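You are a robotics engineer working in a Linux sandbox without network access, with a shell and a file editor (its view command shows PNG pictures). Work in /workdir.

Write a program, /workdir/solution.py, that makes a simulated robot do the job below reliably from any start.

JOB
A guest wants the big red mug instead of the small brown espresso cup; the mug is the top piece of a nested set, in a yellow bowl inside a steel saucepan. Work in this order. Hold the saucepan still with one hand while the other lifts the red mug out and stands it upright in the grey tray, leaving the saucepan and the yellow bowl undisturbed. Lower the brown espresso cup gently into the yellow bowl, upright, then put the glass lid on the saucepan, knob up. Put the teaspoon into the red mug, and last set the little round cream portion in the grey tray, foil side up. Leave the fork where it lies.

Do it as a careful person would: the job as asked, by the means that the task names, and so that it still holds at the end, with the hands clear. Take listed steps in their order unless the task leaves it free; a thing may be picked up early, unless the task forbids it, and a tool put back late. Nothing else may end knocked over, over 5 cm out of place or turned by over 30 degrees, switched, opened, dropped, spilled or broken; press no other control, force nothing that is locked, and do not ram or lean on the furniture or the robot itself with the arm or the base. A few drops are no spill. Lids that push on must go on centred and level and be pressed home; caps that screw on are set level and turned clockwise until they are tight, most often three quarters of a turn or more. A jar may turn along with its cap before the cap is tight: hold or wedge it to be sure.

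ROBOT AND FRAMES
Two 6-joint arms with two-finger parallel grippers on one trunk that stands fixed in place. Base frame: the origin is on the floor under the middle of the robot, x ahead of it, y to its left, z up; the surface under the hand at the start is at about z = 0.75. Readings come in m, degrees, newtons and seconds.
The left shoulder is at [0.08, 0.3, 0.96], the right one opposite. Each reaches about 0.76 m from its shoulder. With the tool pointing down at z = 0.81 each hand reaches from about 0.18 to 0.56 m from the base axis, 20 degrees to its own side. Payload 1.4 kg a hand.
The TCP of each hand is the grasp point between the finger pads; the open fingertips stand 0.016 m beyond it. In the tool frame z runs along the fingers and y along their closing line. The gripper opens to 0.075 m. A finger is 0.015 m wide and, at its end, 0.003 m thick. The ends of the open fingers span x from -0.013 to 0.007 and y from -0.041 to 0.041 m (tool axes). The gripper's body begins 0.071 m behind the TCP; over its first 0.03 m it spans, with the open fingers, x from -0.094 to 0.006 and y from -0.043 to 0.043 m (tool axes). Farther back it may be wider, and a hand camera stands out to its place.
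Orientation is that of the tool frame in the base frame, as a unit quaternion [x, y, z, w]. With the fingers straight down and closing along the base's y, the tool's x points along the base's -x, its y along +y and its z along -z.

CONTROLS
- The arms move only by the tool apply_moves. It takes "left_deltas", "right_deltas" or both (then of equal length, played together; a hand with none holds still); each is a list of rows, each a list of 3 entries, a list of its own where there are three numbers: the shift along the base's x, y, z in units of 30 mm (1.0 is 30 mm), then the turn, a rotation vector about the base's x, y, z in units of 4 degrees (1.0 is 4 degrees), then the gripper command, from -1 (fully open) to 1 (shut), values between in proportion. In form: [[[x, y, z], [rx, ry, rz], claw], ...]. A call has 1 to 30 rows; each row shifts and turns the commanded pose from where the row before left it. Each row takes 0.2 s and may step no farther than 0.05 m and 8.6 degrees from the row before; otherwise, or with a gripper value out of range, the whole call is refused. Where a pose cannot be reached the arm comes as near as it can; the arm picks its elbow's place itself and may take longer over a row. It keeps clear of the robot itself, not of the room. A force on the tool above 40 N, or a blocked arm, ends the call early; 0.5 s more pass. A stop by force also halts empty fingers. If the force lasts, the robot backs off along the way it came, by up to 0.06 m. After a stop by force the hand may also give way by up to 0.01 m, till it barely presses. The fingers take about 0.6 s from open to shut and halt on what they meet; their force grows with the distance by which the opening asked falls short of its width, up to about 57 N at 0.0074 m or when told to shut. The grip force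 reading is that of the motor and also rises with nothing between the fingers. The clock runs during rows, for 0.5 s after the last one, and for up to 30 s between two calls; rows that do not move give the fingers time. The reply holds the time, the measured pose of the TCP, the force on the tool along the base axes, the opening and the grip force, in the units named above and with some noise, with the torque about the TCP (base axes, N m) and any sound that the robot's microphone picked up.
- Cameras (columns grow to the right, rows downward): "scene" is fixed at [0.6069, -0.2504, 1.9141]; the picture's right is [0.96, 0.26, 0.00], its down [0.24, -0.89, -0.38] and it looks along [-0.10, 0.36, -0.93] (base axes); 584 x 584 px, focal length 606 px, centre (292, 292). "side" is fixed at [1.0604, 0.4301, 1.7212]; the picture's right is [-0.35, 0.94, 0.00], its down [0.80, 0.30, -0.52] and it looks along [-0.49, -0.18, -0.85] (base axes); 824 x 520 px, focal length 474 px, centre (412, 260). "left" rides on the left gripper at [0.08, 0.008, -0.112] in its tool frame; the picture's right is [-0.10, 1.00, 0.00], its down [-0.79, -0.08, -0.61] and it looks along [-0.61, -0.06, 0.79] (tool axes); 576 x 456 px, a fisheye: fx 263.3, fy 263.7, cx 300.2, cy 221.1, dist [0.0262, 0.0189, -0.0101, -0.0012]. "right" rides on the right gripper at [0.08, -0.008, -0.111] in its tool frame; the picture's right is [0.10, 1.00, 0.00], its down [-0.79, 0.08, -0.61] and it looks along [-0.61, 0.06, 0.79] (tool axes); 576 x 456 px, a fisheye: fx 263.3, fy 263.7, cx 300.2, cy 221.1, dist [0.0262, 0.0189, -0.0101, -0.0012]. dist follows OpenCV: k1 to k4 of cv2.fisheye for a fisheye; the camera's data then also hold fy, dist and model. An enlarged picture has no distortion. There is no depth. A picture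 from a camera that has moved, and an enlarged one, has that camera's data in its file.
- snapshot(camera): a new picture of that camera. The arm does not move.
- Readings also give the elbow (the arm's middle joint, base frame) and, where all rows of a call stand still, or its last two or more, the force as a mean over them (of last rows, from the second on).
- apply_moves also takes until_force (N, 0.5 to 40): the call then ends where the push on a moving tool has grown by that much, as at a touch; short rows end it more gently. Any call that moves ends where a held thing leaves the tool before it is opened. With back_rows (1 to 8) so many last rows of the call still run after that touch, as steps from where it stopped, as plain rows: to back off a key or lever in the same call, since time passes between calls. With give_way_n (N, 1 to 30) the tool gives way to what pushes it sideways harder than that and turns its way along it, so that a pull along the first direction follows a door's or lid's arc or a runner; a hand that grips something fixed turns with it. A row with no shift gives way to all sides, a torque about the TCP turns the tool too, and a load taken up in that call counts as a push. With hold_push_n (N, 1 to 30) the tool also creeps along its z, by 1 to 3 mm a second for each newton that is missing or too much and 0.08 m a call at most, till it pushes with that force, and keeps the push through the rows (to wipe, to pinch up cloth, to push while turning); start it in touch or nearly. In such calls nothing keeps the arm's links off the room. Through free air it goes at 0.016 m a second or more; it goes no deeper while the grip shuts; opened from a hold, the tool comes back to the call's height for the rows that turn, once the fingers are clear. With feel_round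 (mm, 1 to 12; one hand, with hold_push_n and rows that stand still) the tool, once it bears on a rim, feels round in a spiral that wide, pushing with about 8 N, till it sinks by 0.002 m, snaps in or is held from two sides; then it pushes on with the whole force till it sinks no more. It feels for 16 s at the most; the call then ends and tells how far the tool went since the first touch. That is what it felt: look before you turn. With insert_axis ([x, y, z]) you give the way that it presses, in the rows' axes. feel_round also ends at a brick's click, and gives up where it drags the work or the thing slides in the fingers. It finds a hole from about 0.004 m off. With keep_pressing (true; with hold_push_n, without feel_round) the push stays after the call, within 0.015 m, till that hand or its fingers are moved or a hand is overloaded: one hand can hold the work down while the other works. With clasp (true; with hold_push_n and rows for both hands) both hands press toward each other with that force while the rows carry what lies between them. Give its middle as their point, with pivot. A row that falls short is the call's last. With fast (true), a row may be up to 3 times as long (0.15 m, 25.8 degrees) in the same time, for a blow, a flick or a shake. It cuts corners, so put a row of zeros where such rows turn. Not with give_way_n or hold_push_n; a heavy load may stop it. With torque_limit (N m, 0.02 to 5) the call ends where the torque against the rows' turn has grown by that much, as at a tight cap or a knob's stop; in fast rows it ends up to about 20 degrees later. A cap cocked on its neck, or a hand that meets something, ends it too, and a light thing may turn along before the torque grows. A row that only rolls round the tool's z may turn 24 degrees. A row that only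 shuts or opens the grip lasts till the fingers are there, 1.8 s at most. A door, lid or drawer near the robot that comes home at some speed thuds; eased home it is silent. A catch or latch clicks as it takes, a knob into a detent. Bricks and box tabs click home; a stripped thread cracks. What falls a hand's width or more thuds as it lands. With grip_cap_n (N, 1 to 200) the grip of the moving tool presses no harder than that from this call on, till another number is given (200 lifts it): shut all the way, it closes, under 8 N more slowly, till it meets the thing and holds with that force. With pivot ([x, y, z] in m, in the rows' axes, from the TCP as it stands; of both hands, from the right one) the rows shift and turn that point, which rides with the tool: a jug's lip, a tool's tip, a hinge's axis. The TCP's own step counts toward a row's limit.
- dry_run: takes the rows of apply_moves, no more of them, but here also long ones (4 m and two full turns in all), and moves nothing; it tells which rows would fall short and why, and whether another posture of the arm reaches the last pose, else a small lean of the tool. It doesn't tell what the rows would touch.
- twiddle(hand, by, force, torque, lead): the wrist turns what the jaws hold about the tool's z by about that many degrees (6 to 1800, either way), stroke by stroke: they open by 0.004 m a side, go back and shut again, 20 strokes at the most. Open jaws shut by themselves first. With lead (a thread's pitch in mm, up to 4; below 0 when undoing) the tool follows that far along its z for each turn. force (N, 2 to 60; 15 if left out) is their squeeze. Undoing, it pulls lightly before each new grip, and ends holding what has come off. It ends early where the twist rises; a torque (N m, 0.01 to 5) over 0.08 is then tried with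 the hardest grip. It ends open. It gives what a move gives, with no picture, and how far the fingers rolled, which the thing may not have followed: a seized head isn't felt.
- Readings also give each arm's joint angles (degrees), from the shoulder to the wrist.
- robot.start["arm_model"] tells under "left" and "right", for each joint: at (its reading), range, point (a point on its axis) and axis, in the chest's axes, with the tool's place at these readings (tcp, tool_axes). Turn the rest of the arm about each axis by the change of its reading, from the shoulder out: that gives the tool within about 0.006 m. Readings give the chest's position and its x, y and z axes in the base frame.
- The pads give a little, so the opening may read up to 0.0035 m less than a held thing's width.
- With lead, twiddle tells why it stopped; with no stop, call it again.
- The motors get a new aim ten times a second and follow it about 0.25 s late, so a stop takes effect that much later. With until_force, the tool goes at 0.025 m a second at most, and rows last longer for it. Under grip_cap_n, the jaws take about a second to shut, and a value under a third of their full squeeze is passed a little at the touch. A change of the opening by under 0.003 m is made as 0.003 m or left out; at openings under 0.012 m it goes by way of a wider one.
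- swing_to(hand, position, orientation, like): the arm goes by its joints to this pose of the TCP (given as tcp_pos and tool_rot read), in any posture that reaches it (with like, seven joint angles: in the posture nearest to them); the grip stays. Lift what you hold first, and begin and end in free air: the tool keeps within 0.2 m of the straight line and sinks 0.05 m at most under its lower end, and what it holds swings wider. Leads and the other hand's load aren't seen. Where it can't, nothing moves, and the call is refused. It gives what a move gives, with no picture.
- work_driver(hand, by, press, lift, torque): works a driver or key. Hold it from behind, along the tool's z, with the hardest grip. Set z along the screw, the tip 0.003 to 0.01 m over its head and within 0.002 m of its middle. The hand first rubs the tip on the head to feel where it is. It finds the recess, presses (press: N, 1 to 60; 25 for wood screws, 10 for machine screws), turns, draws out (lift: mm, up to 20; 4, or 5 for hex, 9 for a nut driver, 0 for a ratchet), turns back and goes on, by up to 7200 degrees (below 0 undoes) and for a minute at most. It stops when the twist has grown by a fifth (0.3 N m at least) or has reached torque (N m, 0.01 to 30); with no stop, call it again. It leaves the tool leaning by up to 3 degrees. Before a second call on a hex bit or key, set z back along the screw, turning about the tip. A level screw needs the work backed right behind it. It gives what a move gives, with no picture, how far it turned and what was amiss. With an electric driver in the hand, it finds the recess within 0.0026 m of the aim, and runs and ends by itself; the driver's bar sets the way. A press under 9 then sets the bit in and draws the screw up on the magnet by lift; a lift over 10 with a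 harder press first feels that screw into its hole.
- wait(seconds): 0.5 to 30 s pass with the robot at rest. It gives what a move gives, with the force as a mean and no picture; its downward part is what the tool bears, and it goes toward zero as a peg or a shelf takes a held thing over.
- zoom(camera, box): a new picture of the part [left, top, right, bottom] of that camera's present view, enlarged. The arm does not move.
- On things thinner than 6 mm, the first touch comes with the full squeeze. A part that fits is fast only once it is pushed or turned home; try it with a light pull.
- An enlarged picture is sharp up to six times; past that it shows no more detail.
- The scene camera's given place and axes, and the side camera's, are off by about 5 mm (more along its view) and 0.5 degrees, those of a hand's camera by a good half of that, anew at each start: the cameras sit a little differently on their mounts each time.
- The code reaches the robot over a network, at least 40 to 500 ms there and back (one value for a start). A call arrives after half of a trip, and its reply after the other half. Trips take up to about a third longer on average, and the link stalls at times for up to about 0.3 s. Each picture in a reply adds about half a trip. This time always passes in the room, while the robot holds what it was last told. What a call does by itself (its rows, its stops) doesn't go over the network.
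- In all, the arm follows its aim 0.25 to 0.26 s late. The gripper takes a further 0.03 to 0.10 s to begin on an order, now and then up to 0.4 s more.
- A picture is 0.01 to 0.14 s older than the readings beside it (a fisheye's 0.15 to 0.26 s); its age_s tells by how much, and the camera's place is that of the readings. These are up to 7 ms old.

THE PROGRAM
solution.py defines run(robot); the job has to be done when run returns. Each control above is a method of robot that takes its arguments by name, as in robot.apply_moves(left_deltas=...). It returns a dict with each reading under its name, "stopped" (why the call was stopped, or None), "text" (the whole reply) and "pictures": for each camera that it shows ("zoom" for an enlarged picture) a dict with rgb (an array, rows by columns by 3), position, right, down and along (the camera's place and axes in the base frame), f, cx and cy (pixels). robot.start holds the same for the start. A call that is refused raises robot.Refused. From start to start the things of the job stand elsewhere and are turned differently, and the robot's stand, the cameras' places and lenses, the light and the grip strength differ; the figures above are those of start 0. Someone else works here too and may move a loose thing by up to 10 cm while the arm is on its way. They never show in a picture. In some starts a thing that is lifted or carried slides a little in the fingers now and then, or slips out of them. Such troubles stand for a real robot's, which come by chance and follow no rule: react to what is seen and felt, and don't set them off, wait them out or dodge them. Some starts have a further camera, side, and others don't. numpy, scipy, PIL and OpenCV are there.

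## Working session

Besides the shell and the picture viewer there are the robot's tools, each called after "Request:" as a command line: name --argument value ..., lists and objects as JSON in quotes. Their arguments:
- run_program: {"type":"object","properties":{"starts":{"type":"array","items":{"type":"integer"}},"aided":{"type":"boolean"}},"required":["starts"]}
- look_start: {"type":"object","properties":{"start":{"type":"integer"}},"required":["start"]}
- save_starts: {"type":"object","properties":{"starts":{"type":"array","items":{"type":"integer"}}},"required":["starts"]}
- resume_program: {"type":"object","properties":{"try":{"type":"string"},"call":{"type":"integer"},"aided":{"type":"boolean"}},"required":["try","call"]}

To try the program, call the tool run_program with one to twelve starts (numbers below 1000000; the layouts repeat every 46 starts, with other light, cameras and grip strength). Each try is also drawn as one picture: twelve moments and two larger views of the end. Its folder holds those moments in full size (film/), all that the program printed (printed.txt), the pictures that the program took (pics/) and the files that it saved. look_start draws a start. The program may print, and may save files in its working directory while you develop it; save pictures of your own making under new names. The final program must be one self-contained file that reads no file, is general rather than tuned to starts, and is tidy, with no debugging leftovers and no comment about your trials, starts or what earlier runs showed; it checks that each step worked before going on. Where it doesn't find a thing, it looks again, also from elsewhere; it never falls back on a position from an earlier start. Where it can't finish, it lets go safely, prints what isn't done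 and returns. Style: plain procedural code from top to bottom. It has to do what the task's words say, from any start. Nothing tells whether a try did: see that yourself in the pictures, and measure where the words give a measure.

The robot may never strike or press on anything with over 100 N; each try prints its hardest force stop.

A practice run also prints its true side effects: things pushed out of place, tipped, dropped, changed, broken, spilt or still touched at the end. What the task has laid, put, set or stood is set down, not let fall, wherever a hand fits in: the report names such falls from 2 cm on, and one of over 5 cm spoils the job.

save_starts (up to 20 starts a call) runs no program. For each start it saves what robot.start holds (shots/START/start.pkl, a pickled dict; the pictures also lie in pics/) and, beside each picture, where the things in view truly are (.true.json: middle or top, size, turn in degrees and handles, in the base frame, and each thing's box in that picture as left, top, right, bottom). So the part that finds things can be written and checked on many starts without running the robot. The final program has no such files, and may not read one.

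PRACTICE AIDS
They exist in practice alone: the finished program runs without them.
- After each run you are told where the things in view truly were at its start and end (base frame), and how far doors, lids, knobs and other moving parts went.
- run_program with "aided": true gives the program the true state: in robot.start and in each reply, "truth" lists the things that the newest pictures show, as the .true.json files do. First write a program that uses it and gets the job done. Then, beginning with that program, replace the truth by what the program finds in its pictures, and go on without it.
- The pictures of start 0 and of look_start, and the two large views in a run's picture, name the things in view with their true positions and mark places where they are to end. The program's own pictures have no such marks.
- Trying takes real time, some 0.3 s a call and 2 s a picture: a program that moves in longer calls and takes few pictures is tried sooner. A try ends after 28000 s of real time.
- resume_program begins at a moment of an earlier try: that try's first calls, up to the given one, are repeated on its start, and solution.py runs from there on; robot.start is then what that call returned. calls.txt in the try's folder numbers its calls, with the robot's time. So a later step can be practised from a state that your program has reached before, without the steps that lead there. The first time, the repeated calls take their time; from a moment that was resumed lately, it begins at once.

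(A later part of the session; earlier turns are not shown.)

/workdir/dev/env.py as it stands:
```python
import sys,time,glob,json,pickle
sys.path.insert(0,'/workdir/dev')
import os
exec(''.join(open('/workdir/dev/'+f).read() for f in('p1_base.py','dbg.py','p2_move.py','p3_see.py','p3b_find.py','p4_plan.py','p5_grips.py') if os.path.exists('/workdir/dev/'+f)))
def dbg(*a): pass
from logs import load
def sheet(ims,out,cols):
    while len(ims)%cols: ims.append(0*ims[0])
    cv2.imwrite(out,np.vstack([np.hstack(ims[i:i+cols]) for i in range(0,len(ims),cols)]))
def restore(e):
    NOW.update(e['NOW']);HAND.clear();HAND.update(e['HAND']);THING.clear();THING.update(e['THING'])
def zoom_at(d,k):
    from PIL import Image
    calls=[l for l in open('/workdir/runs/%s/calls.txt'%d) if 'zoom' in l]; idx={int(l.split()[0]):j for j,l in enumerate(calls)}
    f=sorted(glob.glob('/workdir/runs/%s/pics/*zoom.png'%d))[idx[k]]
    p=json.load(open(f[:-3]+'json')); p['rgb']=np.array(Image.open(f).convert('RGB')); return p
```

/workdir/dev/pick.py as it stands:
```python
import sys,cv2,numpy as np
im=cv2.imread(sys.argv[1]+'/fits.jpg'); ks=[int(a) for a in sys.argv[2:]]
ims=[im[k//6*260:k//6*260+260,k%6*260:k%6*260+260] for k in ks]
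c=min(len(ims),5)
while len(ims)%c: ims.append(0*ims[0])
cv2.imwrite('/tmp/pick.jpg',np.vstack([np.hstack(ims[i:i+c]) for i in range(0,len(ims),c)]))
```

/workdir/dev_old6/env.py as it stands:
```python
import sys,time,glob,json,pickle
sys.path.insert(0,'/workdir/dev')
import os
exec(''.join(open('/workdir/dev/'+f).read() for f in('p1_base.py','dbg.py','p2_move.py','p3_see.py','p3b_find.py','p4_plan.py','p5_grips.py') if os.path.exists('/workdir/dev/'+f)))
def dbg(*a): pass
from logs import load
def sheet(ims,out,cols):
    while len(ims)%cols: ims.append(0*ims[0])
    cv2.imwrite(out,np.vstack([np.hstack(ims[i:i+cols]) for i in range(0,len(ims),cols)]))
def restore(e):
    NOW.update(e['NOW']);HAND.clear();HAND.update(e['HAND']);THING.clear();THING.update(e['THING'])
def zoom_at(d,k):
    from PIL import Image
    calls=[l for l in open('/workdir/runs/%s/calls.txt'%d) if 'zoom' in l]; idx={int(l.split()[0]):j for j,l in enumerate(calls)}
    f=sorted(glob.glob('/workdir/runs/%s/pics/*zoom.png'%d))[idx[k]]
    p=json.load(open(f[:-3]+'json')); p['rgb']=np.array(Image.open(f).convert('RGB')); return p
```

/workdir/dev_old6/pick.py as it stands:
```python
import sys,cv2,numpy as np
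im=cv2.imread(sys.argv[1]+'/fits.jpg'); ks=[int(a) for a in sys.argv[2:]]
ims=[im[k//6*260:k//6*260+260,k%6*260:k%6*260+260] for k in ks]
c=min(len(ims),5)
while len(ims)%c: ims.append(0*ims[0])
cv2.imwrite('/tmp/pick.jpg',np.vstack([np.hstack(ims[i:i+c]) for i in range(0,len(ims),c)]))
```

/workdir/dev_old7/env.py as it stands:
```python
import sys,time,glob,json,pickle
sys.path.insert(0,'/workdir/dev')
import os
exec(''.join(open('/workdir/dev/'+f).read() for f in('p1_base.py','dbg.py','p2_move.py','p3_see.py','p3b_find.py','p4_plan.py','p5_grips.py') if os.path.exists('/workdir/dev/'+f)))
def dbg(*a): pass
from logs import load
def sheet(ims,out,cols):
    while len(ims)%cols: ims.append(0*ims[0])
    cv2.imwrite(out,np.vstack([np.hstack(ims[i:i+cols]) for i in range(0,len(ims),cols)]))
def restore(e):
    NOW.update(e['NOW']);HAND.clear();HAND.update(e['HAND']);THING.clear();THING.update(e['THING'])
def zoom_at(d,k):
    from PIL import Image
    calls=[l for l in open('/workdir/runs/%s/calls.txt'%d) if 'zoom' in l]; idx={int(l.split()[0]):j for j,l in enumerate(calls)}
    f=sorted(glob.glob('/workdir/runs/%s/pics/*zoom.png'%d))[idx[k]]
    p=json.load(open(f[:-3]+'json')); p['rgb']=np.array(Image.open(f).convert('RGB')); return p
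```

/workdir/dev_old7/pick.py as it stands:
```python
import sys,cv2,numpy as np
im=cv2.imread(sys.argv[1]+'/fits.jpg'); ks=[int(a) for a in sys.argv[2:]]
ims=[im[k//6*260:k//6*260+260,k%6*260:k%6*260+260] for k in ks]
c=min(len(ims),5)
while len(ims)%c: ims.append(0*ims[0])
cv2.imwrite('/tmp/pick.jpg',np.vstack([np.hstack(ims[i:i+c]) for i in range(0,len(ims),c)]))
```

```bash
cd /workdir; g(){ grep -v 'LOOK [SL] \|jaws\|mount\|travel' runs/037_start$1/dbg.txt | grep -B$2 -A$3 -m1 "$4" | cut -c1-185; }; echo == 28; g 28 14 1 'force'; echo == 2; g 2 10 0 'does not get'; echo == 18; g 18 10 0 'does not get'; echo == 148; g 148 7 0 'does not get'; grep -h 'put spoon' runs/02[6-9]*/dbg.txt runs/03[0-6]*/dbg.txt | grep -v ' 0.75 *\]' | sed 's/.*value \([-0-9.]*\).*/\1/' | sort -n | tr '\n' ' '
```

```text
== 28
[249 429s]  drive l 1 at [0.351 0.206 0.776] miss [-1.6  0.7 -1.2] [ 0.1  0.6 -0. ] bias [2. 1. 2.] elb 145 F [0.2, 0.1, 2.9] contact
[250 430s]  drive l 1 at [0.35  0.206 0.771] miss [-1.1  0.6  0.1] [0.1 0.3 0.1] bias [2. 1. 2.] elb 144 F [-2.0, -0.7, 2.1] contact
[251 430s]  drive l 1 at [0.351 0.206 0.768] miss [-0.3  0.7 -1.2] [ 0.1  0.3 -0.1] bias [2. 1. 2.] elb 145 F [-3.3, 1.3, 10.0] contact
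[252 431s]  drive l 1 at [0.351 0.206 0.767] miss [-1.7  0.9 -4.7] [0.4 1.1 0.2] bias [2. 1. 2.] elb 145 F [-8.6, 0.0, 12.7] contact
[253 432s]  drive l 1 at [0.351 0.208 0.767] miss [-6.6  0.7 -8.3] [ 0.8  2.5 -0. ] bias [2. 1. 2.] elb 145 F [-10.5, 2.6, 12.3] contact
[253 432s] touched early -15.5 [-10.5, 2.6, 12.3]
[254 434s]  drive l 4 at [0.354 0.207 0.778] miss [-2.4  0.7 -1. ] [0.3 0.7 0.1] bias [2. 1. 2.] elb 145 F [-0.4, 0.7, -2.6] 
[255 434s] LOOK l spoon doubt 0.008 q 0.63 [ 3.8 -0.8  0.1] [0.  0.1 0.2] offset [-10.   3.  10.] #99
[256 436s]  drive l 4 at [0.35  0.206 0.775] miss [ 0.3  0.3 -0.5] [ 0.1  0.3 -0. ] bias [-1.  2.  1.] elb 144 F [-1.5, 1.8, 0.8] 
[257 437s]  drive l 4 at [0.35  0.206 0.769] miss [ 0.4  0.5 -0.5] [-0.2 -0.4  0.1] bias [-1.  2.  0.] elb 143 F [-2.1, -0.4, 2.7] contact
[258 438s]  drive l 1 at [0.35  0.206 0.768] miss [ 0.3  0.7 -2.9] [-0.1 -0.3  0.3] bias [-1.  2.  0.] elb 143 F [-2.2, -2.7, 9.5] contact
[259 439s]  drive l 1 at [0.35  0.206 0.767] miss [-3.2  1.5 -6.5] [0.3 1.1 0.2] bias [-1.  2.  0.] elb 144 F [-3.0, -0.1, 10.3] contact
[260 439s]  drive l 1 at [0.35  0.206 0.767] miss [ -7.7   3.3 -10.2] [0.6 2.5 0.2] bias [-1.  2.  0.] elb 144 F [-4.5, 1.8, 11.4] contact
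[260 439s] touched early -1.6 [-4.5, 1.8, 11.4]
[261 440s] !! stopped in row 1 (left hand): the force on the tool passed its limit at 58 N (the readings are from after the stop); the commanded pose is now the measured one ['stopped i
[261 440s] TROUBLE the spoon is not between the fingers
== 2
[206 428s]  drive l 7 at [0.47  0.38  0.808] miss [ 0.6 -0.   1. ] [-0.1  0.   0. ] bias [-2.  0.  0.] elb 46 F [0.4, 0.3, -1.9] 
[207 428s] HOLD l spoon doubt 0.004 q 0.80 [0.9 2.1 3. ] [-0.8  0.4  1.6] offset [ 4. -5.  4.] #65
[207 428s] put spoon value 0.46 [ 0.548 -0.213  0.82 ] [-46.  74.  19.  31.   1.   3.]
[209 440s]  drive l 42 at [ 0.431 -0.181  0.973] miss [ 0.6 -2.  -1.5] [-0.6 -0.4  0.5] bias [-1.  0.  1.] elb 26 F [-2.1, 2.6, -2.4] 
[210 440s] HOLD l spoon doubt 0.004 q 0.90 [ 1.1 -0.5  0.6] [ 0.6 -0.4  0.2] offset [ 4. -5.  4.] #66
[210 440s] LOOK l mug doubt 0.014 q 0.80 [-1.3 -1.   5.7] [1.3 1.7 0. ] offset [ 4. -5.  4.] #67
[211 444s]  drive l 8 at [ 0.536 -0.204  0.968] miss [0.3 2.  2.3] [0.2 0.2 0.1] bias [-1. -2. -0.] elb 8 F [-6.7, 5.9, 0.7] 
[212 446s]  drive l 3 at [ 0.538 -0.203  0.98 ] miss [ -0.5   0.6 -12. ] [0.9 0.6 0. ] bias [-1.  0.  2.] elb 6 F [1.6, -1.9, -0.9] 
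[213 447s]  drive l 4 at [ 0.538 -0.202  0.956] miss [-1.  -0.5 12.1] [-0.9 -0.5 -0.3] bias [ -1.   1. -10.] elb 6 F [-0.1, -0.3, 0.5] 
[214 449s]  drive l 5 at [ 0.535 -0.199  0.946] miss [ 1.9 -3.1 22.1] [-2.2 -2.1 -0.3] bias [-2.  0.  2.] elb 6 F [-0.5, -0.6, -3.4] 
[214 449s] TROUBLE the left hand does not get where it is sent
== 18
[157 292s]  drive l 1 at [0.303 0.514 0.769] miss [ -3.3  -6.8 -10. ] [-1.1  1.  -0.2] bias [1. 0. 2.] elb 100 F [-4.3, -0.4, 8.3] contact
[157 292s] touched early -1.9 [-4.3, -0.4, 8.3]
[159 296s]  drive l 6 at [0.305 0.515 0.78 ] miss [-0.1 -0.7  1.4] [ 0.1  0.2 -0.1] bias [1. 0. 2.] elb 99 F [-0.6, 0.9, -2.9] 
[160 298s]  drive l 8 at [0.305 0.514 0.809] miss [-0.4  0.3 -0.1] [ 0.1 -0.2  0. ] bias [ 1. -0.  3.] elb 98 F [0.4, 1.4, -1.0] 
[161 298s] HOLD l spoon doubt 0.004 q 0.84 [1.1 0.6 0.7] [-1.9 -0.4 -1.5] offset [  6. -13.  -2.] #51
[161 298s] put spoon value 0.51 [ 0.576 -0.118  0.82 ] [-40.  57.  53.  14.  -5.  -6.]
[161 298s] TROUBLE the rows must be a list of 1 to 30 entries
[163 303s] !! None ['left hand out of reach, approached as far as the arm can: row 8 (row 8: joint 4 at its end (1 is at the shoulder); short by 0.013 m and 3.0 degrees)']
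[166 312s]  drive l 31 at [0.559 0.496 0.863] miss [-0.   0.4  7.7] [ 0.6 -0.2 -1.1] bias [0. 0. 0.] elb 12 F [-6.6, -3.8, -1.0] 
[167 317s]  drive l 23 at [0.556 0.496 0.852] miss [ 0.1 -1.   6.6] [-0.9 -0.5 -0. ] bias [-0.  0.  8.] elb 10 F [-4.8, -1.9, 0.3] 
[167 317s] TROUBLE the left hand does not get where it is sent
== 148
[233 432s] HOLD l spoon doubt 0.004 q 0.39 [ 1.4 -0.6  0.2] [-0.9  1.3  0.5] offset [ 14.  -0. -13.] #70
[233 432s] HOLD l spoon doubt 0.010 q 0.47 [-1.1 -0.  11.1] [19.2  1.1 19.6] offset [ 14.  -0. -13.] #71
[234 435s]  drive l 9 at [ 0.441 -0.29   0.885] miss [-0.4 -1.1  2.5] [-0.3 -0.1  0. ] bias [ 1.  0. -5.] elb 65 F [-3.7, 4.7, 2.4] 
[235 436s]  drive l 2 at [ 0.443 -0.29   0.888] miss [-1.8 -0.6 -0.3] [ 0.1  0.1 -0.4] bias [ 0. -1. -2.] elb 64 F [0.3, 1.0, 0.4] 
[236 436s] tilts spoon true 71 believed 70
[237 439s]  drive l 8 at [ 0.441 -0.295  0.886] miss [ -0.1   3.9 -26.7] [2.7 1.7 0.4] bias [-1. -1. -2.] elb 63 F [-3.3, 4.3, 5.9] 
[238 441s]  drive l 8 at [ 0.442 -0.296  0.885] miss [ -0.8   5.  -25.7] [3.2 1.9 0.3] bias [ -1.   3. -29.] elb 62 F [-2.8, 2.7, 7.9] 
[238 441s] TROUBLE the left hand does not get where it is sent
0.16 0.24 0.30 0.37 0.37 0.40 0.42 0.43 0.43 0.43 0.43 0.44 0.44 0.44 0.44 0.44 0.45 0.45 0.45 0.45 0.45 0.46 0.46 0.46 0.46 0.47 0.47 0.47 0.47 0.48 0.48 0.49 0.49 0.50 0.50 0.50 0.51 0.51 0.51 0.52 0.53 0.54 0.55 0.55 
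```

```bash
cd /workdir; sed -n '/TROUBLE test drop/,$p' runs/037_start14/dbg.txt | grep 'truth\|grip left\|grip right\|choose\|LOOK l\|LOOK r\|LOOK . spoon doubt 0.008 q 0.[6-9]\|TROUBLE' | cut -c1-150 | head -36
```

```text
[161 344s] TROUBLE test drop of the spoon
[215 443s] LOOK L spoon doubt 0.008 q 0.73 [1.8 1.2 0. ] [-3.4  0.2 -1.4] offset [-69.  -4.  -1.] #86
[217 443s] LOOK L spoon doubt 0.008 q 0.78 [-1.3  2.   0. ] [ 0. -0.  1.] offset [-15.   0.  -1.] #88
[232 476s] LOOK L spoon doubt 0.008 q 0.60 [  1.1 -19.5   0. ] [-4.3  2.6  6.1] offset [-259. -431.   -1.] #95
[244 504s] LOOK R spoon doubt 0.008 q 0.70 [-2.4  2.2  0. ] [ 0.4 -1.7 -0.9] offset [ 189. -352.   -1.] #101
[249 514s] LOOK R spoon doubt 0.008 q 0.80 [ 9.1 -0.5  0. ] [-6.5  2.  -1.3] offset [-68. 220.  -1.] #104
[250 514s] LOOK R spoon doubt 0.008 q 0.73 [-2.3  0.4  0. ] [-0.   1.1 -0.3] offset [ 164. -267.   -1.] #105
[251 514s] LOOK R spoon doubt 0.008 q 0.88 [3.2 2.4 0. ] [-6.8  1.9 -2. ] offset [-15. 206.  -1.] #106
[253 530s] truth  | spoon [0.426 0.067 0.75 ] y-102 t0
[254 530s] choose spoon [('left', np.float64(1.21)), ('right', np.float64(-8.62))]
[254 530s] grip left spoon value 1.21 [-3. 49. 72. 64.  1. -7.]
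[258 541s] LOOK l spoon doubt 0.014 q 0.13 [-8.5 27.5  8.2] [-0.1  0.4  1.2] offset [0. 0. 0.] #107
[258 541s] TROUBLE the left hand does not see the spoon where it was
[309 630s] LOOK L spoon doubt 0.008 q 0.70 [0.3 0.9 0. ] [-1.8 -0.8 -0.5] offset [-69.  -4.  -1.] #140
[311 630s] LOOK L spoon doubt 0.008 q 0.72 [1.9 1.7 0. ] [-0.8  0.7  1.6] offset [-26.  -0.  -1.] #142
[320 648s] LOOK L spoon doubt 0.008 q 0.62 [2.8 6.1 0. ] [-1.1 -0.6  0.8] offset [-187. -524.   -1.] #147
[336 685s] LOOK R spoon doubt 0.008 q 0.73 [-1.4 -0.1  0. ] [ 0.4 -1.5 -0.6] offset [ 189. -353.   -1.] #155
[337 685s] LOOK R spoon doubt 0.008 q 0.60 [-4.  -7.1  0. ] [-0.3 -0.5  0.7] offset [ 175. -273.   -1.] #156
[341 695s] LOOK R spoon doubt 0.008 q 0.80 [9.4 0.2 0. ] [-6.3  1.9 -0.8] offset [-65. 219.  -1.] #158
[342 695s] LOOK R spoon doubt 0.008 q 0.75 [-2.7 -0.1  0. ] [-0.7  1.6 -0.4] offset [ 165. -269.   -1.] #159
[343 695s] LOOK R spoon doubt 0.008 q 0.88 [-0.5  4.4  0. ] [-5.1  2.7 -2.1] offset [-37. 208.  -1.] #160
[346 711s] choose spoon [('left', np.float64(1.26)), ('right', np.float64(-8.62))]
[346 711s] grip left spoon value 1.26 [-3. 45. 80. 60.  0. -4.]
[350 722s] LOOK l spoon doubt 0.014 q 0.18 [10.7 31.4 -6.1] [-0.1  0.9 -2.1] offset [0. 0. 0.] #161
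[350 722s] TROUBLE the left hand does not see the spoon where it was
[401 809s] LOOK L spoon doubt 0.008 q 0.72 [1.6 1.2 0. ] [-3.5 -0.2 -1.4] offset [-68.  -4.  -1.] #194
[403 809s] LOOK L spoon doubt 0.008 q 0.76 [4.  1.6 0. ] [-0.   1.4  0.8] offset [-23.  -0.  -1.] #196
[412 827s] LOOK L spoon doubt 0.008 q 0.60 [0.7 6.3 0. ] [-1.2 -0.2  0.5] offset [-187. -522.   -1.] #201
[413 827s] LOOK L spoon doubt 0.008 q 0.65 [ 10.5 -29.8   0. ] [ 2.6  0.7 -5.6] offset [   6. -347.    2.] #202
[416 835s] LOOK L spoon doubt 0.008 q 0.61 [ -0.4 -33.    0. ] [ 1.9 -0.8  5.1] offset [-260. -443.   -1.] #203
[428 864s] LOOK R spoon doubt 0.008 q 0.72 [-2.6  1.4  0. ] [ 0.3 -1.1 -0.6] offset [ 189. -353.   -1.] #209
[430 864s] LOOK R spoon doubt 0.008 q 0.61 [-3.5  0.7  0. ] [ 0.6 -1.  -1.4] offset [ 180. -307.   -1.] #211
[433 874s] LOOK R spoon doubt 0.008 q 0.70 [-4.9  3.6  0. ] [ 1.  -0.4 -0.5] offset [-71. 213.  -1.] #212
[434 874s] LOOK R spoon doubt 0.008 q 0.74 [-1.9  1.1  0. ] [-1.1  0.9  1.8] offset [ 164. -268.   -1.] #213
[435 874s] LOOK R spoon doubt 0.008 q 0.88 [-1.5 -5.1  0. ] [-5.3 -1.5  1.7] offset [ 11. 209.  -1.] #214
[438 890s] choose spoon [('left', np.float64(1.21)), ('right', np.float64(-8.62))]
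```

```bash
cd /workdir; sed -n '/TROUBLE test drop/,$p' runs/037_start14/dbg.txt | grep 'LOOK . spoon' | head -30 | sed 's/.*LOOK \(.\).* q \([0-9.]*\).*offset \(.*\)/\1 \2 \3/' | tr -s ' ' | tr '\n' ';'; python3 dev/pick.py runs/037_start14 86 88 104 106 107; python3 - <<'E'
exec(open('/workdir/dev/env.py').read())
a=cv2.imread('/tmp/pick.jpg')
zs=[l for l in open('/workdir/runs/037_start14/dbg.txt') if 'LOOK S pan' in l]
k=[int(l[1:].split()[0]) for l in zs]; k=[x for x in k if x>161][0]
p=zoom_at('037_start14',k); b=cv2.resize(p['rgb'][...,::-1],(520,520))
out=np.zeros((780,1300,3),np.uint8); out[:260]=a[:260]; out[260:,:520]=b
fs=sorted(glob.glob('/workdir/runs/037_start14/pics/*side.png')); s=cv2.imread(fs[1] if len(fs)>1 else fs[0]); out[260:,520:]=s[:,:780]
cv2.imwrite('/tmp/a.jpg',out)
E
```

```text
S 0.12 [ -6. -70. -1.] #60;S 0.51 [-75. 31. -1.] #61;S 0.42 [-216. 123. -1.] #62;S 0.52 [-75. 31. -1.] #63;S 0.41 [-214. 99. -1.] #64;S 0.39 [-195. -288. -1.] #65;S 0.42 [-195. -334. -1.] #66;S 0.21 [444. 476. -1.] #67;S 0.25 [116. 501. -1.] #68;S 0.51 [ 293. -213. -1.] #69;S 0.24 [ 137. -206. -1.] #70;S 0.48 [ 314. -220. -1.] #71;S 0.40 [ 161. -365. 2.] #72;S 0.26 [ -34. -128. -1.] #73;S 0.39 [-210. 195. -1.] #74;S 0.27 [-258. 351. -1.] #75;S 0.33 [-182. -222. -1.] #76;S 0.42 [-116. 28. -1.] #77;S 0.36 [-229. -546. -1.] #78;S 0.31 [-261. -583. -1.] #79;S 0.29 [125. 675. -1.] #80;S 0.20 [475. 114. -1.] #81;S 0.40 [-115. 27. -1.] #82;S 0.58 [ 322. -217. -1.] #83;S 0.57 [ 322. -218. -1.] #84;S 0.44 [ 363. -217. -1.] #85;L 0.73 [-69. -4. -1.] #86;L 0.57 [ 30. 700. -1.] #87;L 0.78 [-15. 0. -1.] #88;L 0.47 [272. 675. -1.] #89;Traceback (most recent call last):
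  File "<stdin>", line 5, in <module>
  File "<string>", line 15, in zoom_at
KeyError: 169
```

View /tmp/a.jpg

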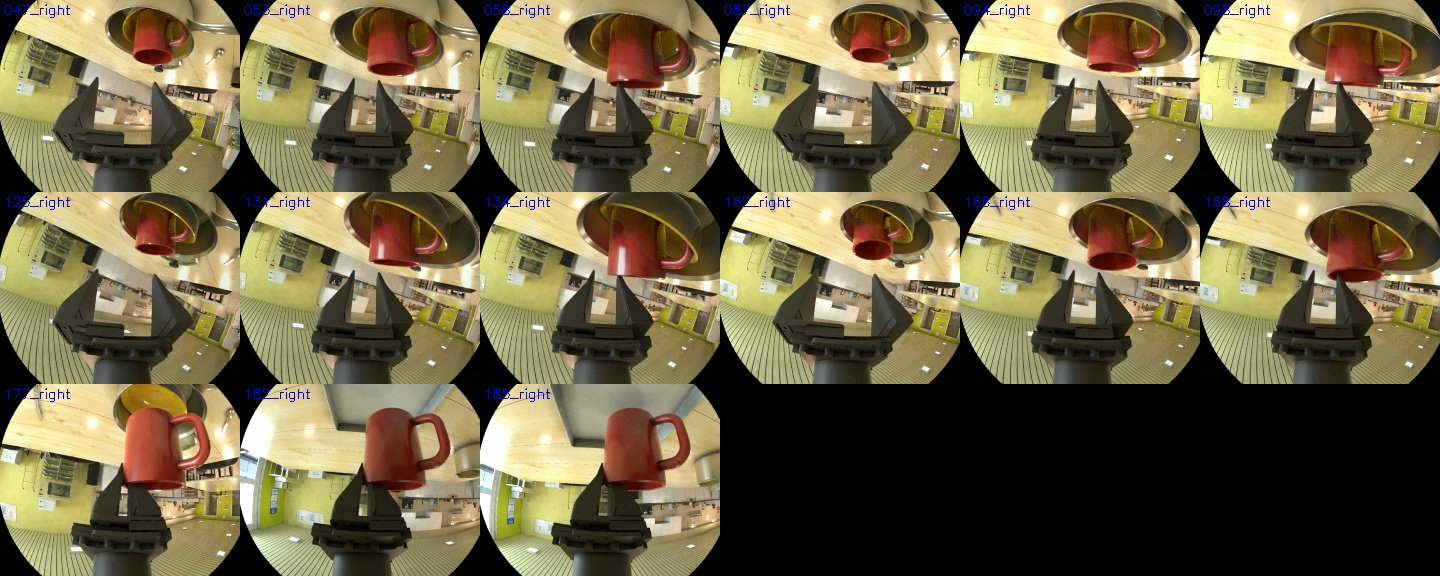

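```bash
cd /workdir; ls; ls runs | tail -5; diff solution.py banked_035.py && echo same; wc -l dev/*.py
```

```text
banked_029.py
banked_031.py
banked_035.py
dev
dev_old1
dev_old2
dev_old3
dev_old4
dev_old5
dev_old6
dev_old7
pics
runs
shots
solution.py
start0
037_start19
037_start2
037_start22
037_start28
037_start56
same
     6 dev/build.py
    24 dev/data.py
    78 dev/dbg.py
     6 dev/ed.py
    16 dev/env.py
    14 dev/grid.py
    74 dev/gt.py
    72 dev/kin.py
    67 dev/lib.py
     2 dev/logs.py
     9 dev/mont.py
    67 dev/mot0.py
   159 dev/p1_base.py
   139 dev/p2_move.py
   238 dev/p3_see.py
   329 dev/p3b_find.py
   206 dev/p4_plan.py
   107 dev/p5_grips.py
   309 dev/p6_job.py
     6 dev/pick.py
    40 dev/show.py
    15 dev/tab.py
    28 dev/x_collect.py
    32 dev/x_drop.py
    32 dev/x_dropmug.py
    33 dev/x_dropspoon.py
    37 dev/x_dry.py
    15 dev/x_lift.py
    28 dev/x_peer.py
    30 dev/x_plat.py
    38 dev/x_spoon.py
  2256 total
```

```bash
cd /workdir; cat dev/p6_job.py
```

```text
# ---------------------------------------------------------------- taking and setting down

SQUEEZE = {'pan': 25, 'mug': 200, 'cup': 25, 'lid': 200, 'spoon': 200, 'cream': 6}    # N; 200 is the full grip
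HELD = {'pan': (.012, .032), 'mug': (.002, .018), 'cup': (.052, .068), 'lid': (.036, .045), 'spoon': (.004, .018),
        'cream': (.025, .045)}    # opening while the thing is held
APPROACH = {'mug': [(.035, .025), (.012, .014)], 'spoon': [(.035, .025), (.012, .018)]}    # back and up, at each look
WEIGHT = {'mug': 3., 'cup': 1., 'lid': 3., 'spoon': .2, 'cream': .1}


def holding(hand, name):
    return HELD[name][0] < opening(hand) < HELD[name][1]


def best_grip(hand, name, grips, cost, width):
    value = pick_merit(hand, name, grips, width) - cost
    dbg('grip', hand, name, 'value %.2f' % value.max(), np.degrees(inverse(hand, as_read(hand, THING[name] @ grips[value.argmax()]))[0]).round())  # DBG
    if value.max() < -5:
        raise Trouble('the %s hand has no way to the %s' % (hand, name))
    return THING[name] @ grips[value.argmax()]


def feel_for_table(hand, name, target):
    """Set the fingertips on the table beside a flat thing. The first touch tells the height, a new look the place."""
    touch_down(hand, shift(z=.016) @ target)
    HAND[hand]['offset'][2] += target[2, 3] - tool(hand)[2, 3]
    drive(hand, line(tool(hand), shift(z=.01) @ tool(hand), .005))
    locate(hand, glance(hand), name, .008, height_known=True)
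    glide(hand, shift(z=.008) @ target, .006, .0015)
    touch_down(hand, shift(z=.002) @ target)


def reach_for(hand, name, grips, cost, width):
    """Bring the fingers, opened to width, to the best of the grips, looking again at each stage of the way."""
    first = best_grip(hand, name, grips, cost, width)
    set_jaws(hand, OPEN)
    travel(hand, within_reach(hand, backed(first, .07, .045)))
    picture = glance(hand)
    if HAND[hand]['gauged'] < .75:
        gauge_mount(hand, picture)
    locate(hand, picture, name, .014)
    set_jaws(hand, width)
    change = length(gap(first, THING[name] @ grips)[:, 3:])
    target = best_grip(hand, name, grips, cost + .4 * change + 9 * (change > .7), width)
    if length(gap(first, target)[3:]) > .1:
        glide(hand, backed(target, .06, .03))
        locate(hand, glance(hand), name, .007)
    for back, up in APPROACH.get(name, [(.035, .025), (.012, .014), (0, 0)]):
        glide(hand, backed(target, back, up), .008)
        if locate(hand, glance(hand), name, .004) > .012:
            raise Trouble('the %s has moved' % name)
    if name == 'spoon':
        feel_for_table(hand, name, target)
    else:
        settle(hand, target, .0015)


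def take(hand, name, grips, cost):
    reach_for(hand, name, grips, cost, JAWS[name])
    if name == 'pan':    # meet the handle slowly, or the mug rocks
        set_jaws(hand, 0, 5)
    by_the_tips = name == 'lid' and apart(tool(hand), THING['lid']) > .007    # shutting fully could squirt the knob away
    set_jaws(hand, .033 if by_the_tips else 0, SQUEEZE[name])
    if not holding(hand, name):
        raise Trouble('the %s is not between the fingers' % name)
    HAND[hand].update(holds=name, grip=np.linalg.inv(THING[name]) @ tool(hand))


def lift(hand):
    """Take up the weight, go straight up, and then level the thing on the way out."""
    name, start = HAND[hand]['holds'], tool(hand)
    drive(hand, line(start, shift(z=.012) @ start, .004), load=WEIGHT[name])
    drive(hand, line(tool(hand), shift(z=.04) @ start, .006))
    if name == 'mug':
        upright = gap(THING[name], levelled(THING[name]))
        inward = arm_base(hand)[:2] - start[:2, 3]
        drive(hand, line(tool(hand), nudge(start, np.r_[.045 * inward, .1, upright[3:]]), .008))
    if not holding(hand, name):
        raise Trouble('the %s has slipped out' % name)
    check_hold(hand, glance(hand))


def touch_down(hand, target):
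    """Lower the hand, then let the arm bear less and less of its load until it sinks no more."""
    drive(hand, line(tool(hand), target, .004), free=False)
    q = inverse(hand, as_read(hand, target))[0]
    unit = sag(hand, q, 1.) / (forward(hand, q) - forward(hand, q + sag(hand, q, 1.)))[2, 3]
    behind = 0.
    for depth in np.arange(.004, .05, .004):
        q = inverse(hand, as_read(hand, shift(z=behind - depth) @ target))[0]
        aim = corrected(hand, forward(hand, q + unit * behind))
        drive(hand, aim[None], free=False)
        behind = max(0., tool(hand)[2, 3] - aim[2, 3])
        if behind > (.005 + .0012 * HAND[hand]['load'] if HAND[hand]['holds'] else .008):
            dbg('touched', 'early %.1f' % ((tool(hand) - target)[2, 3] * 1e3), NOW[hand + '_ft_force'])  # DBG
            return
    raise Trouble('the %s hand finds nothing under it' % hand)


def let_go(hand):
    h = HAND[hand]
    name = h['holds']
    if name != 'pan':
        THING[name] = carried(hand)
        h.update(way=np.zeros(6), bias=h['bias'] * (h['load'] < 2), load=0.)
        drive(hand, tool(hand)[None], free=False)
    set_jaws(hand, RELEASE[name])
    h.update(holds=None, grip=None)
    drive(hand, line(tool(hand), backed(tool(hand), .012, .014), .005))
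    drive(hand, line(tool(hand), backed(tool(hand), .03, .04), .012))


def seat_lid(hand, goal):
    """Set the lid down, and lift and shift it until the scene camera shows it centred."""
    h = HAND[hand]
    for _ in range(4):
        bias = h['bias'].copy()
        touch_down(hand, goal @ h['grip'])
        h['offset'][2] += goal[2, 3] - carried(hand)[2, 3]
        from_above(hand, .003)
        dbg('lid off', np.round(gap(goal, carried(hand))[:3] * 1e3, 1))  # DBG
        dbg_true('lid', 'pan')  # DBG
        if apart(goal, carried(hand)) < .004:
            return
        h['bias'] = bias
        glide(hand, shift(z=.02) @ goal @ h['grip'], .005, .0015)
    touch_down(hand, goal @ h['grip'])


def put(hand, goals, cost, mark):
    """Carry what the hand holds to the best of the goals and set it down, guided by the sight of mark."""
    h = HAND[hand]
    name = h['holds']
    value = place_merit(hand, name, goals @ h['grip']) - cost
    goal = goals[value.argmax()]
    dbg('put', name, 'value %.2f' % value.max(), goal[:3, 3], np.degrees(inverse(hand, goal @ h['grip'])[0]).round())  # DBG
    if value.max() < -5:
        raise Trouble('no place for the %s is within reach' % name)
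    for stage, height in enumerate(DESCENT[name] if mark else [.05]):
        hover = shift(z=height) @ goal @ h['grip']
        if stage:
            glide(hand, hover, .008)
        else:
            travel(hand, lookout(hand, hover, mark) if mark == 'mug' else hover)
        picture = glance(hand)
        if mark != 'mug' or height > .05:    # lower down, the mug hides the spoon
            check_hold(hand, picture)
        if mark and (not stage or in_sight(hand, tool(hand), mark) > (.5 if mark == 'mug' else .15)):
            locate(hand, picture, mark, .005 if stage else .014)
        if mark == 'mug' and not stage:
            travel(hand, shift(z=height) @ goal @ h['grip'], margin=.02)
    if name in ('mug', 'lid'):
        from_above(hand, .006)
    dbg('tilts', name, 'true', _TILT.get(name), 'believed %.0f' % tilt(carried(hand)))  # DBG
    glide(hand, shift(z=.02 if name == 'lid' else .012) @ goal @ h['grip'], .006, .0015)
    if mark == 'mug':
        drive(hand, line(tool(hand), goal @ h['grip'], .004), free=False)
    elif mark and name == 'lid':
        seat_lid(hand, goal)
    else:
        touch_down(hand, goal @ h['grip'])
    let_go(hand)


def draw_near(hand):
    """Slide what the fingertips hold over the table toward the arm."""
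    inward = (arm_base(hand) - tool(hand)[:3, 3]) * [1, 1, 0]
    drive(hand, line(tool(hand), shift(*.065 * inward / length(inward)) @ tool(hand), .005), free=False)
    let_go(hand)


# ---------------------------------------------------------------- the job

STEPS = {'mug': 'stand the red mug in the tray', 'cup': 'lower the espresso cup into the yellow bowl',
         'lid': 'put the lid on the saucepan', 'spoon': 'put the teaspoon into the mug',
         'cream': 'set the cream portion in the tray'}
TRIES = 8    # for each step
MARKS = {'mug': 'tray', 'cup': 'pan', 'lid': 'pan', 'spoon': 'mug', 'cream': 'tray'}


def holder(name):
    return next((hand for hand in SIDE if HAND[hand]['holds'] == name), None)


def survey():
    """Take the arms out of the way and look for everything that can be seen. What isn't found is forgotten."""
    for hand in SIDE:
        if HAND[hand]['holds'] != 'pan' and not attempt(park, hand):
            attempt(recover, hand)
    THING.pop('leaning spoon', None)
    for name in TOPS:
        if holder(name) or hidden(name):
            continue
        if name == 'spoon' and spoon_in_mug():
            THING['leaning spoon'] = THING['mug']
        elif not attempt(find, name):
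            THING.pop(name, None)
            if name in ('pan', 'tray'):
                return


def in_place(name):
    if not {name, MARKS[name]} <= set(THING) or holder(name):
        return False
    if name == 'lid':
        return apart(THING['lid'], THING['pan']) < .006 and tilt(THING['lid']) < 3.5
    if name == 'spoon':
        return tilt(THING['spoon']) > 40
    return in_pan(name) if name == 'cup' else in_tray(THING[name], .02)


def hold_pan():
    """Take the pan's handle with the hand that is farther from the tray, and keep that wrist to its own side."""
    hand = max(SIDE, key=lambda hand: apart(shift(*arm_base(hand)), THING['tray']))
    grips, cost = GRIPS['pan']
    wrists = THING['pan'] @ grips @ shift(z=-.17)
    take(hand, 'pan', grips, cost - 4 * SIDE[hand] * wrists[:, 1, 3])
    find('mug')    # it settles when the pan is touched


def work_on(name):
    """Do the step for one thing, or what has to come before it."""
    if not {name, MARKS[name], 'pan', 'tray'} <= set(THING):
        raise Trouble('not all that the step needs has been found')
    if name == 'spoon':
        EMPTY['mouth'] = mug_mouth()
    goals, hand = goals_of(name), holder(name)
    if not hand:
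        if name == 'mug' and in_pan('mug') and not holder('pan'):
            hold_pan()
        free = [hand for hand in SIDE if not HAND[hand]['holds']]
        value, hand, grips, cost = choose(name, *goals, free)
        if value < (.4 if name == 'spoon' else -5):
            value, hand, grips, cost = choose(name, *stops(name, goals), free)
        take(hand, name, grips, cost)
        if name == 'lid' and apart(tool(hand), THING['lid']) > .007 and apart(tool(hand), shift(*arm_base(hand))) > .68:
            return draw_near(hand)
        lift(hand)
    if place_merit(hand, name, goals[0] @ HAND[hand]['grip']).max() > 0:
        put(hand, *goals, MARKS[name])
    else:
        put(hand, *stops(name, goals), None)
    if holder('pan'):
        let_go(holder('pan'))


def recover(hand):
    """After trouble: open fingers that have lost their hold, get up and away, and forget the last corrections."""
    h = HAND[hand]
    call('wait', seconds=.5)
    if h['holds'] and not holding(hand, h['holds']):
        THING[h['holds']] = carried(hand)
        h.update(holds=None, grip=None)
    if h['holds'] == 'pan':
        return
    h['load'] = WEIGHT.get(h['holds'], 0.)
    if not h['holds'] and h['claw'] > .9:
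        set_jaws(hand, min(OPEN, opening(hand) + .025))
    if clearance(hand, tool(hand)[None])[0] < .04:
        drive(hand, line(tool(hand), backed(tool(hand), .02, .04), .008), free=False)
    h.update(offset=np.zeros(3), twist=np.eye(4))


def attempt(action, *arguments):
    """Whether an action went through without trouble."""
    try:
        action(*arguments)
    except (Trouble, ROBOT.Refused) as trouble:
        print('Trouble:', trouble)
        dbg('TROUBLE', trouble)  # DBG
        return False
    return True


def empty(hand):
    """Set down whatever the hand still holds on a free part of the table, and take the arm away."""
    name = HAND[hand]['holds']
    if name and name != 'pan':
        attempt(put, hand, *table_spots(name), None)
    if HAND[hand]['holds']:
        let_go(hand)
    park(hand)


def run(robot):
    global ROBOT
    ROBOT = robot
    NOW.update(robot.start)
    for hand in SIDE:
        wake(hand)
        gauge_mount(hand, robot.start['pictures'][hand])
    tries = dict.fromkeys(STEPS, 0)
    while True:
        survey()
        dbg_true(*TOPS, 'bowl')  # DBG
        dbg_end()  # DBG
        to_do = [name for name in STEPS if not in_place(name)]
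        if not to_do or tries[to_do[0]] == TRIES:
            break
        tries[to_do[0]] += 1
        dbg('=====', to_do[0])  # DBG
        if not attempt(work_on, to_do[0]):
            for hand in SIDE:
                attempt(recover, hand)
    for hand in SIDE:
        attempt(empty, hand)
    for name in to_do:
        print('Not done:', STEPS[name])
```

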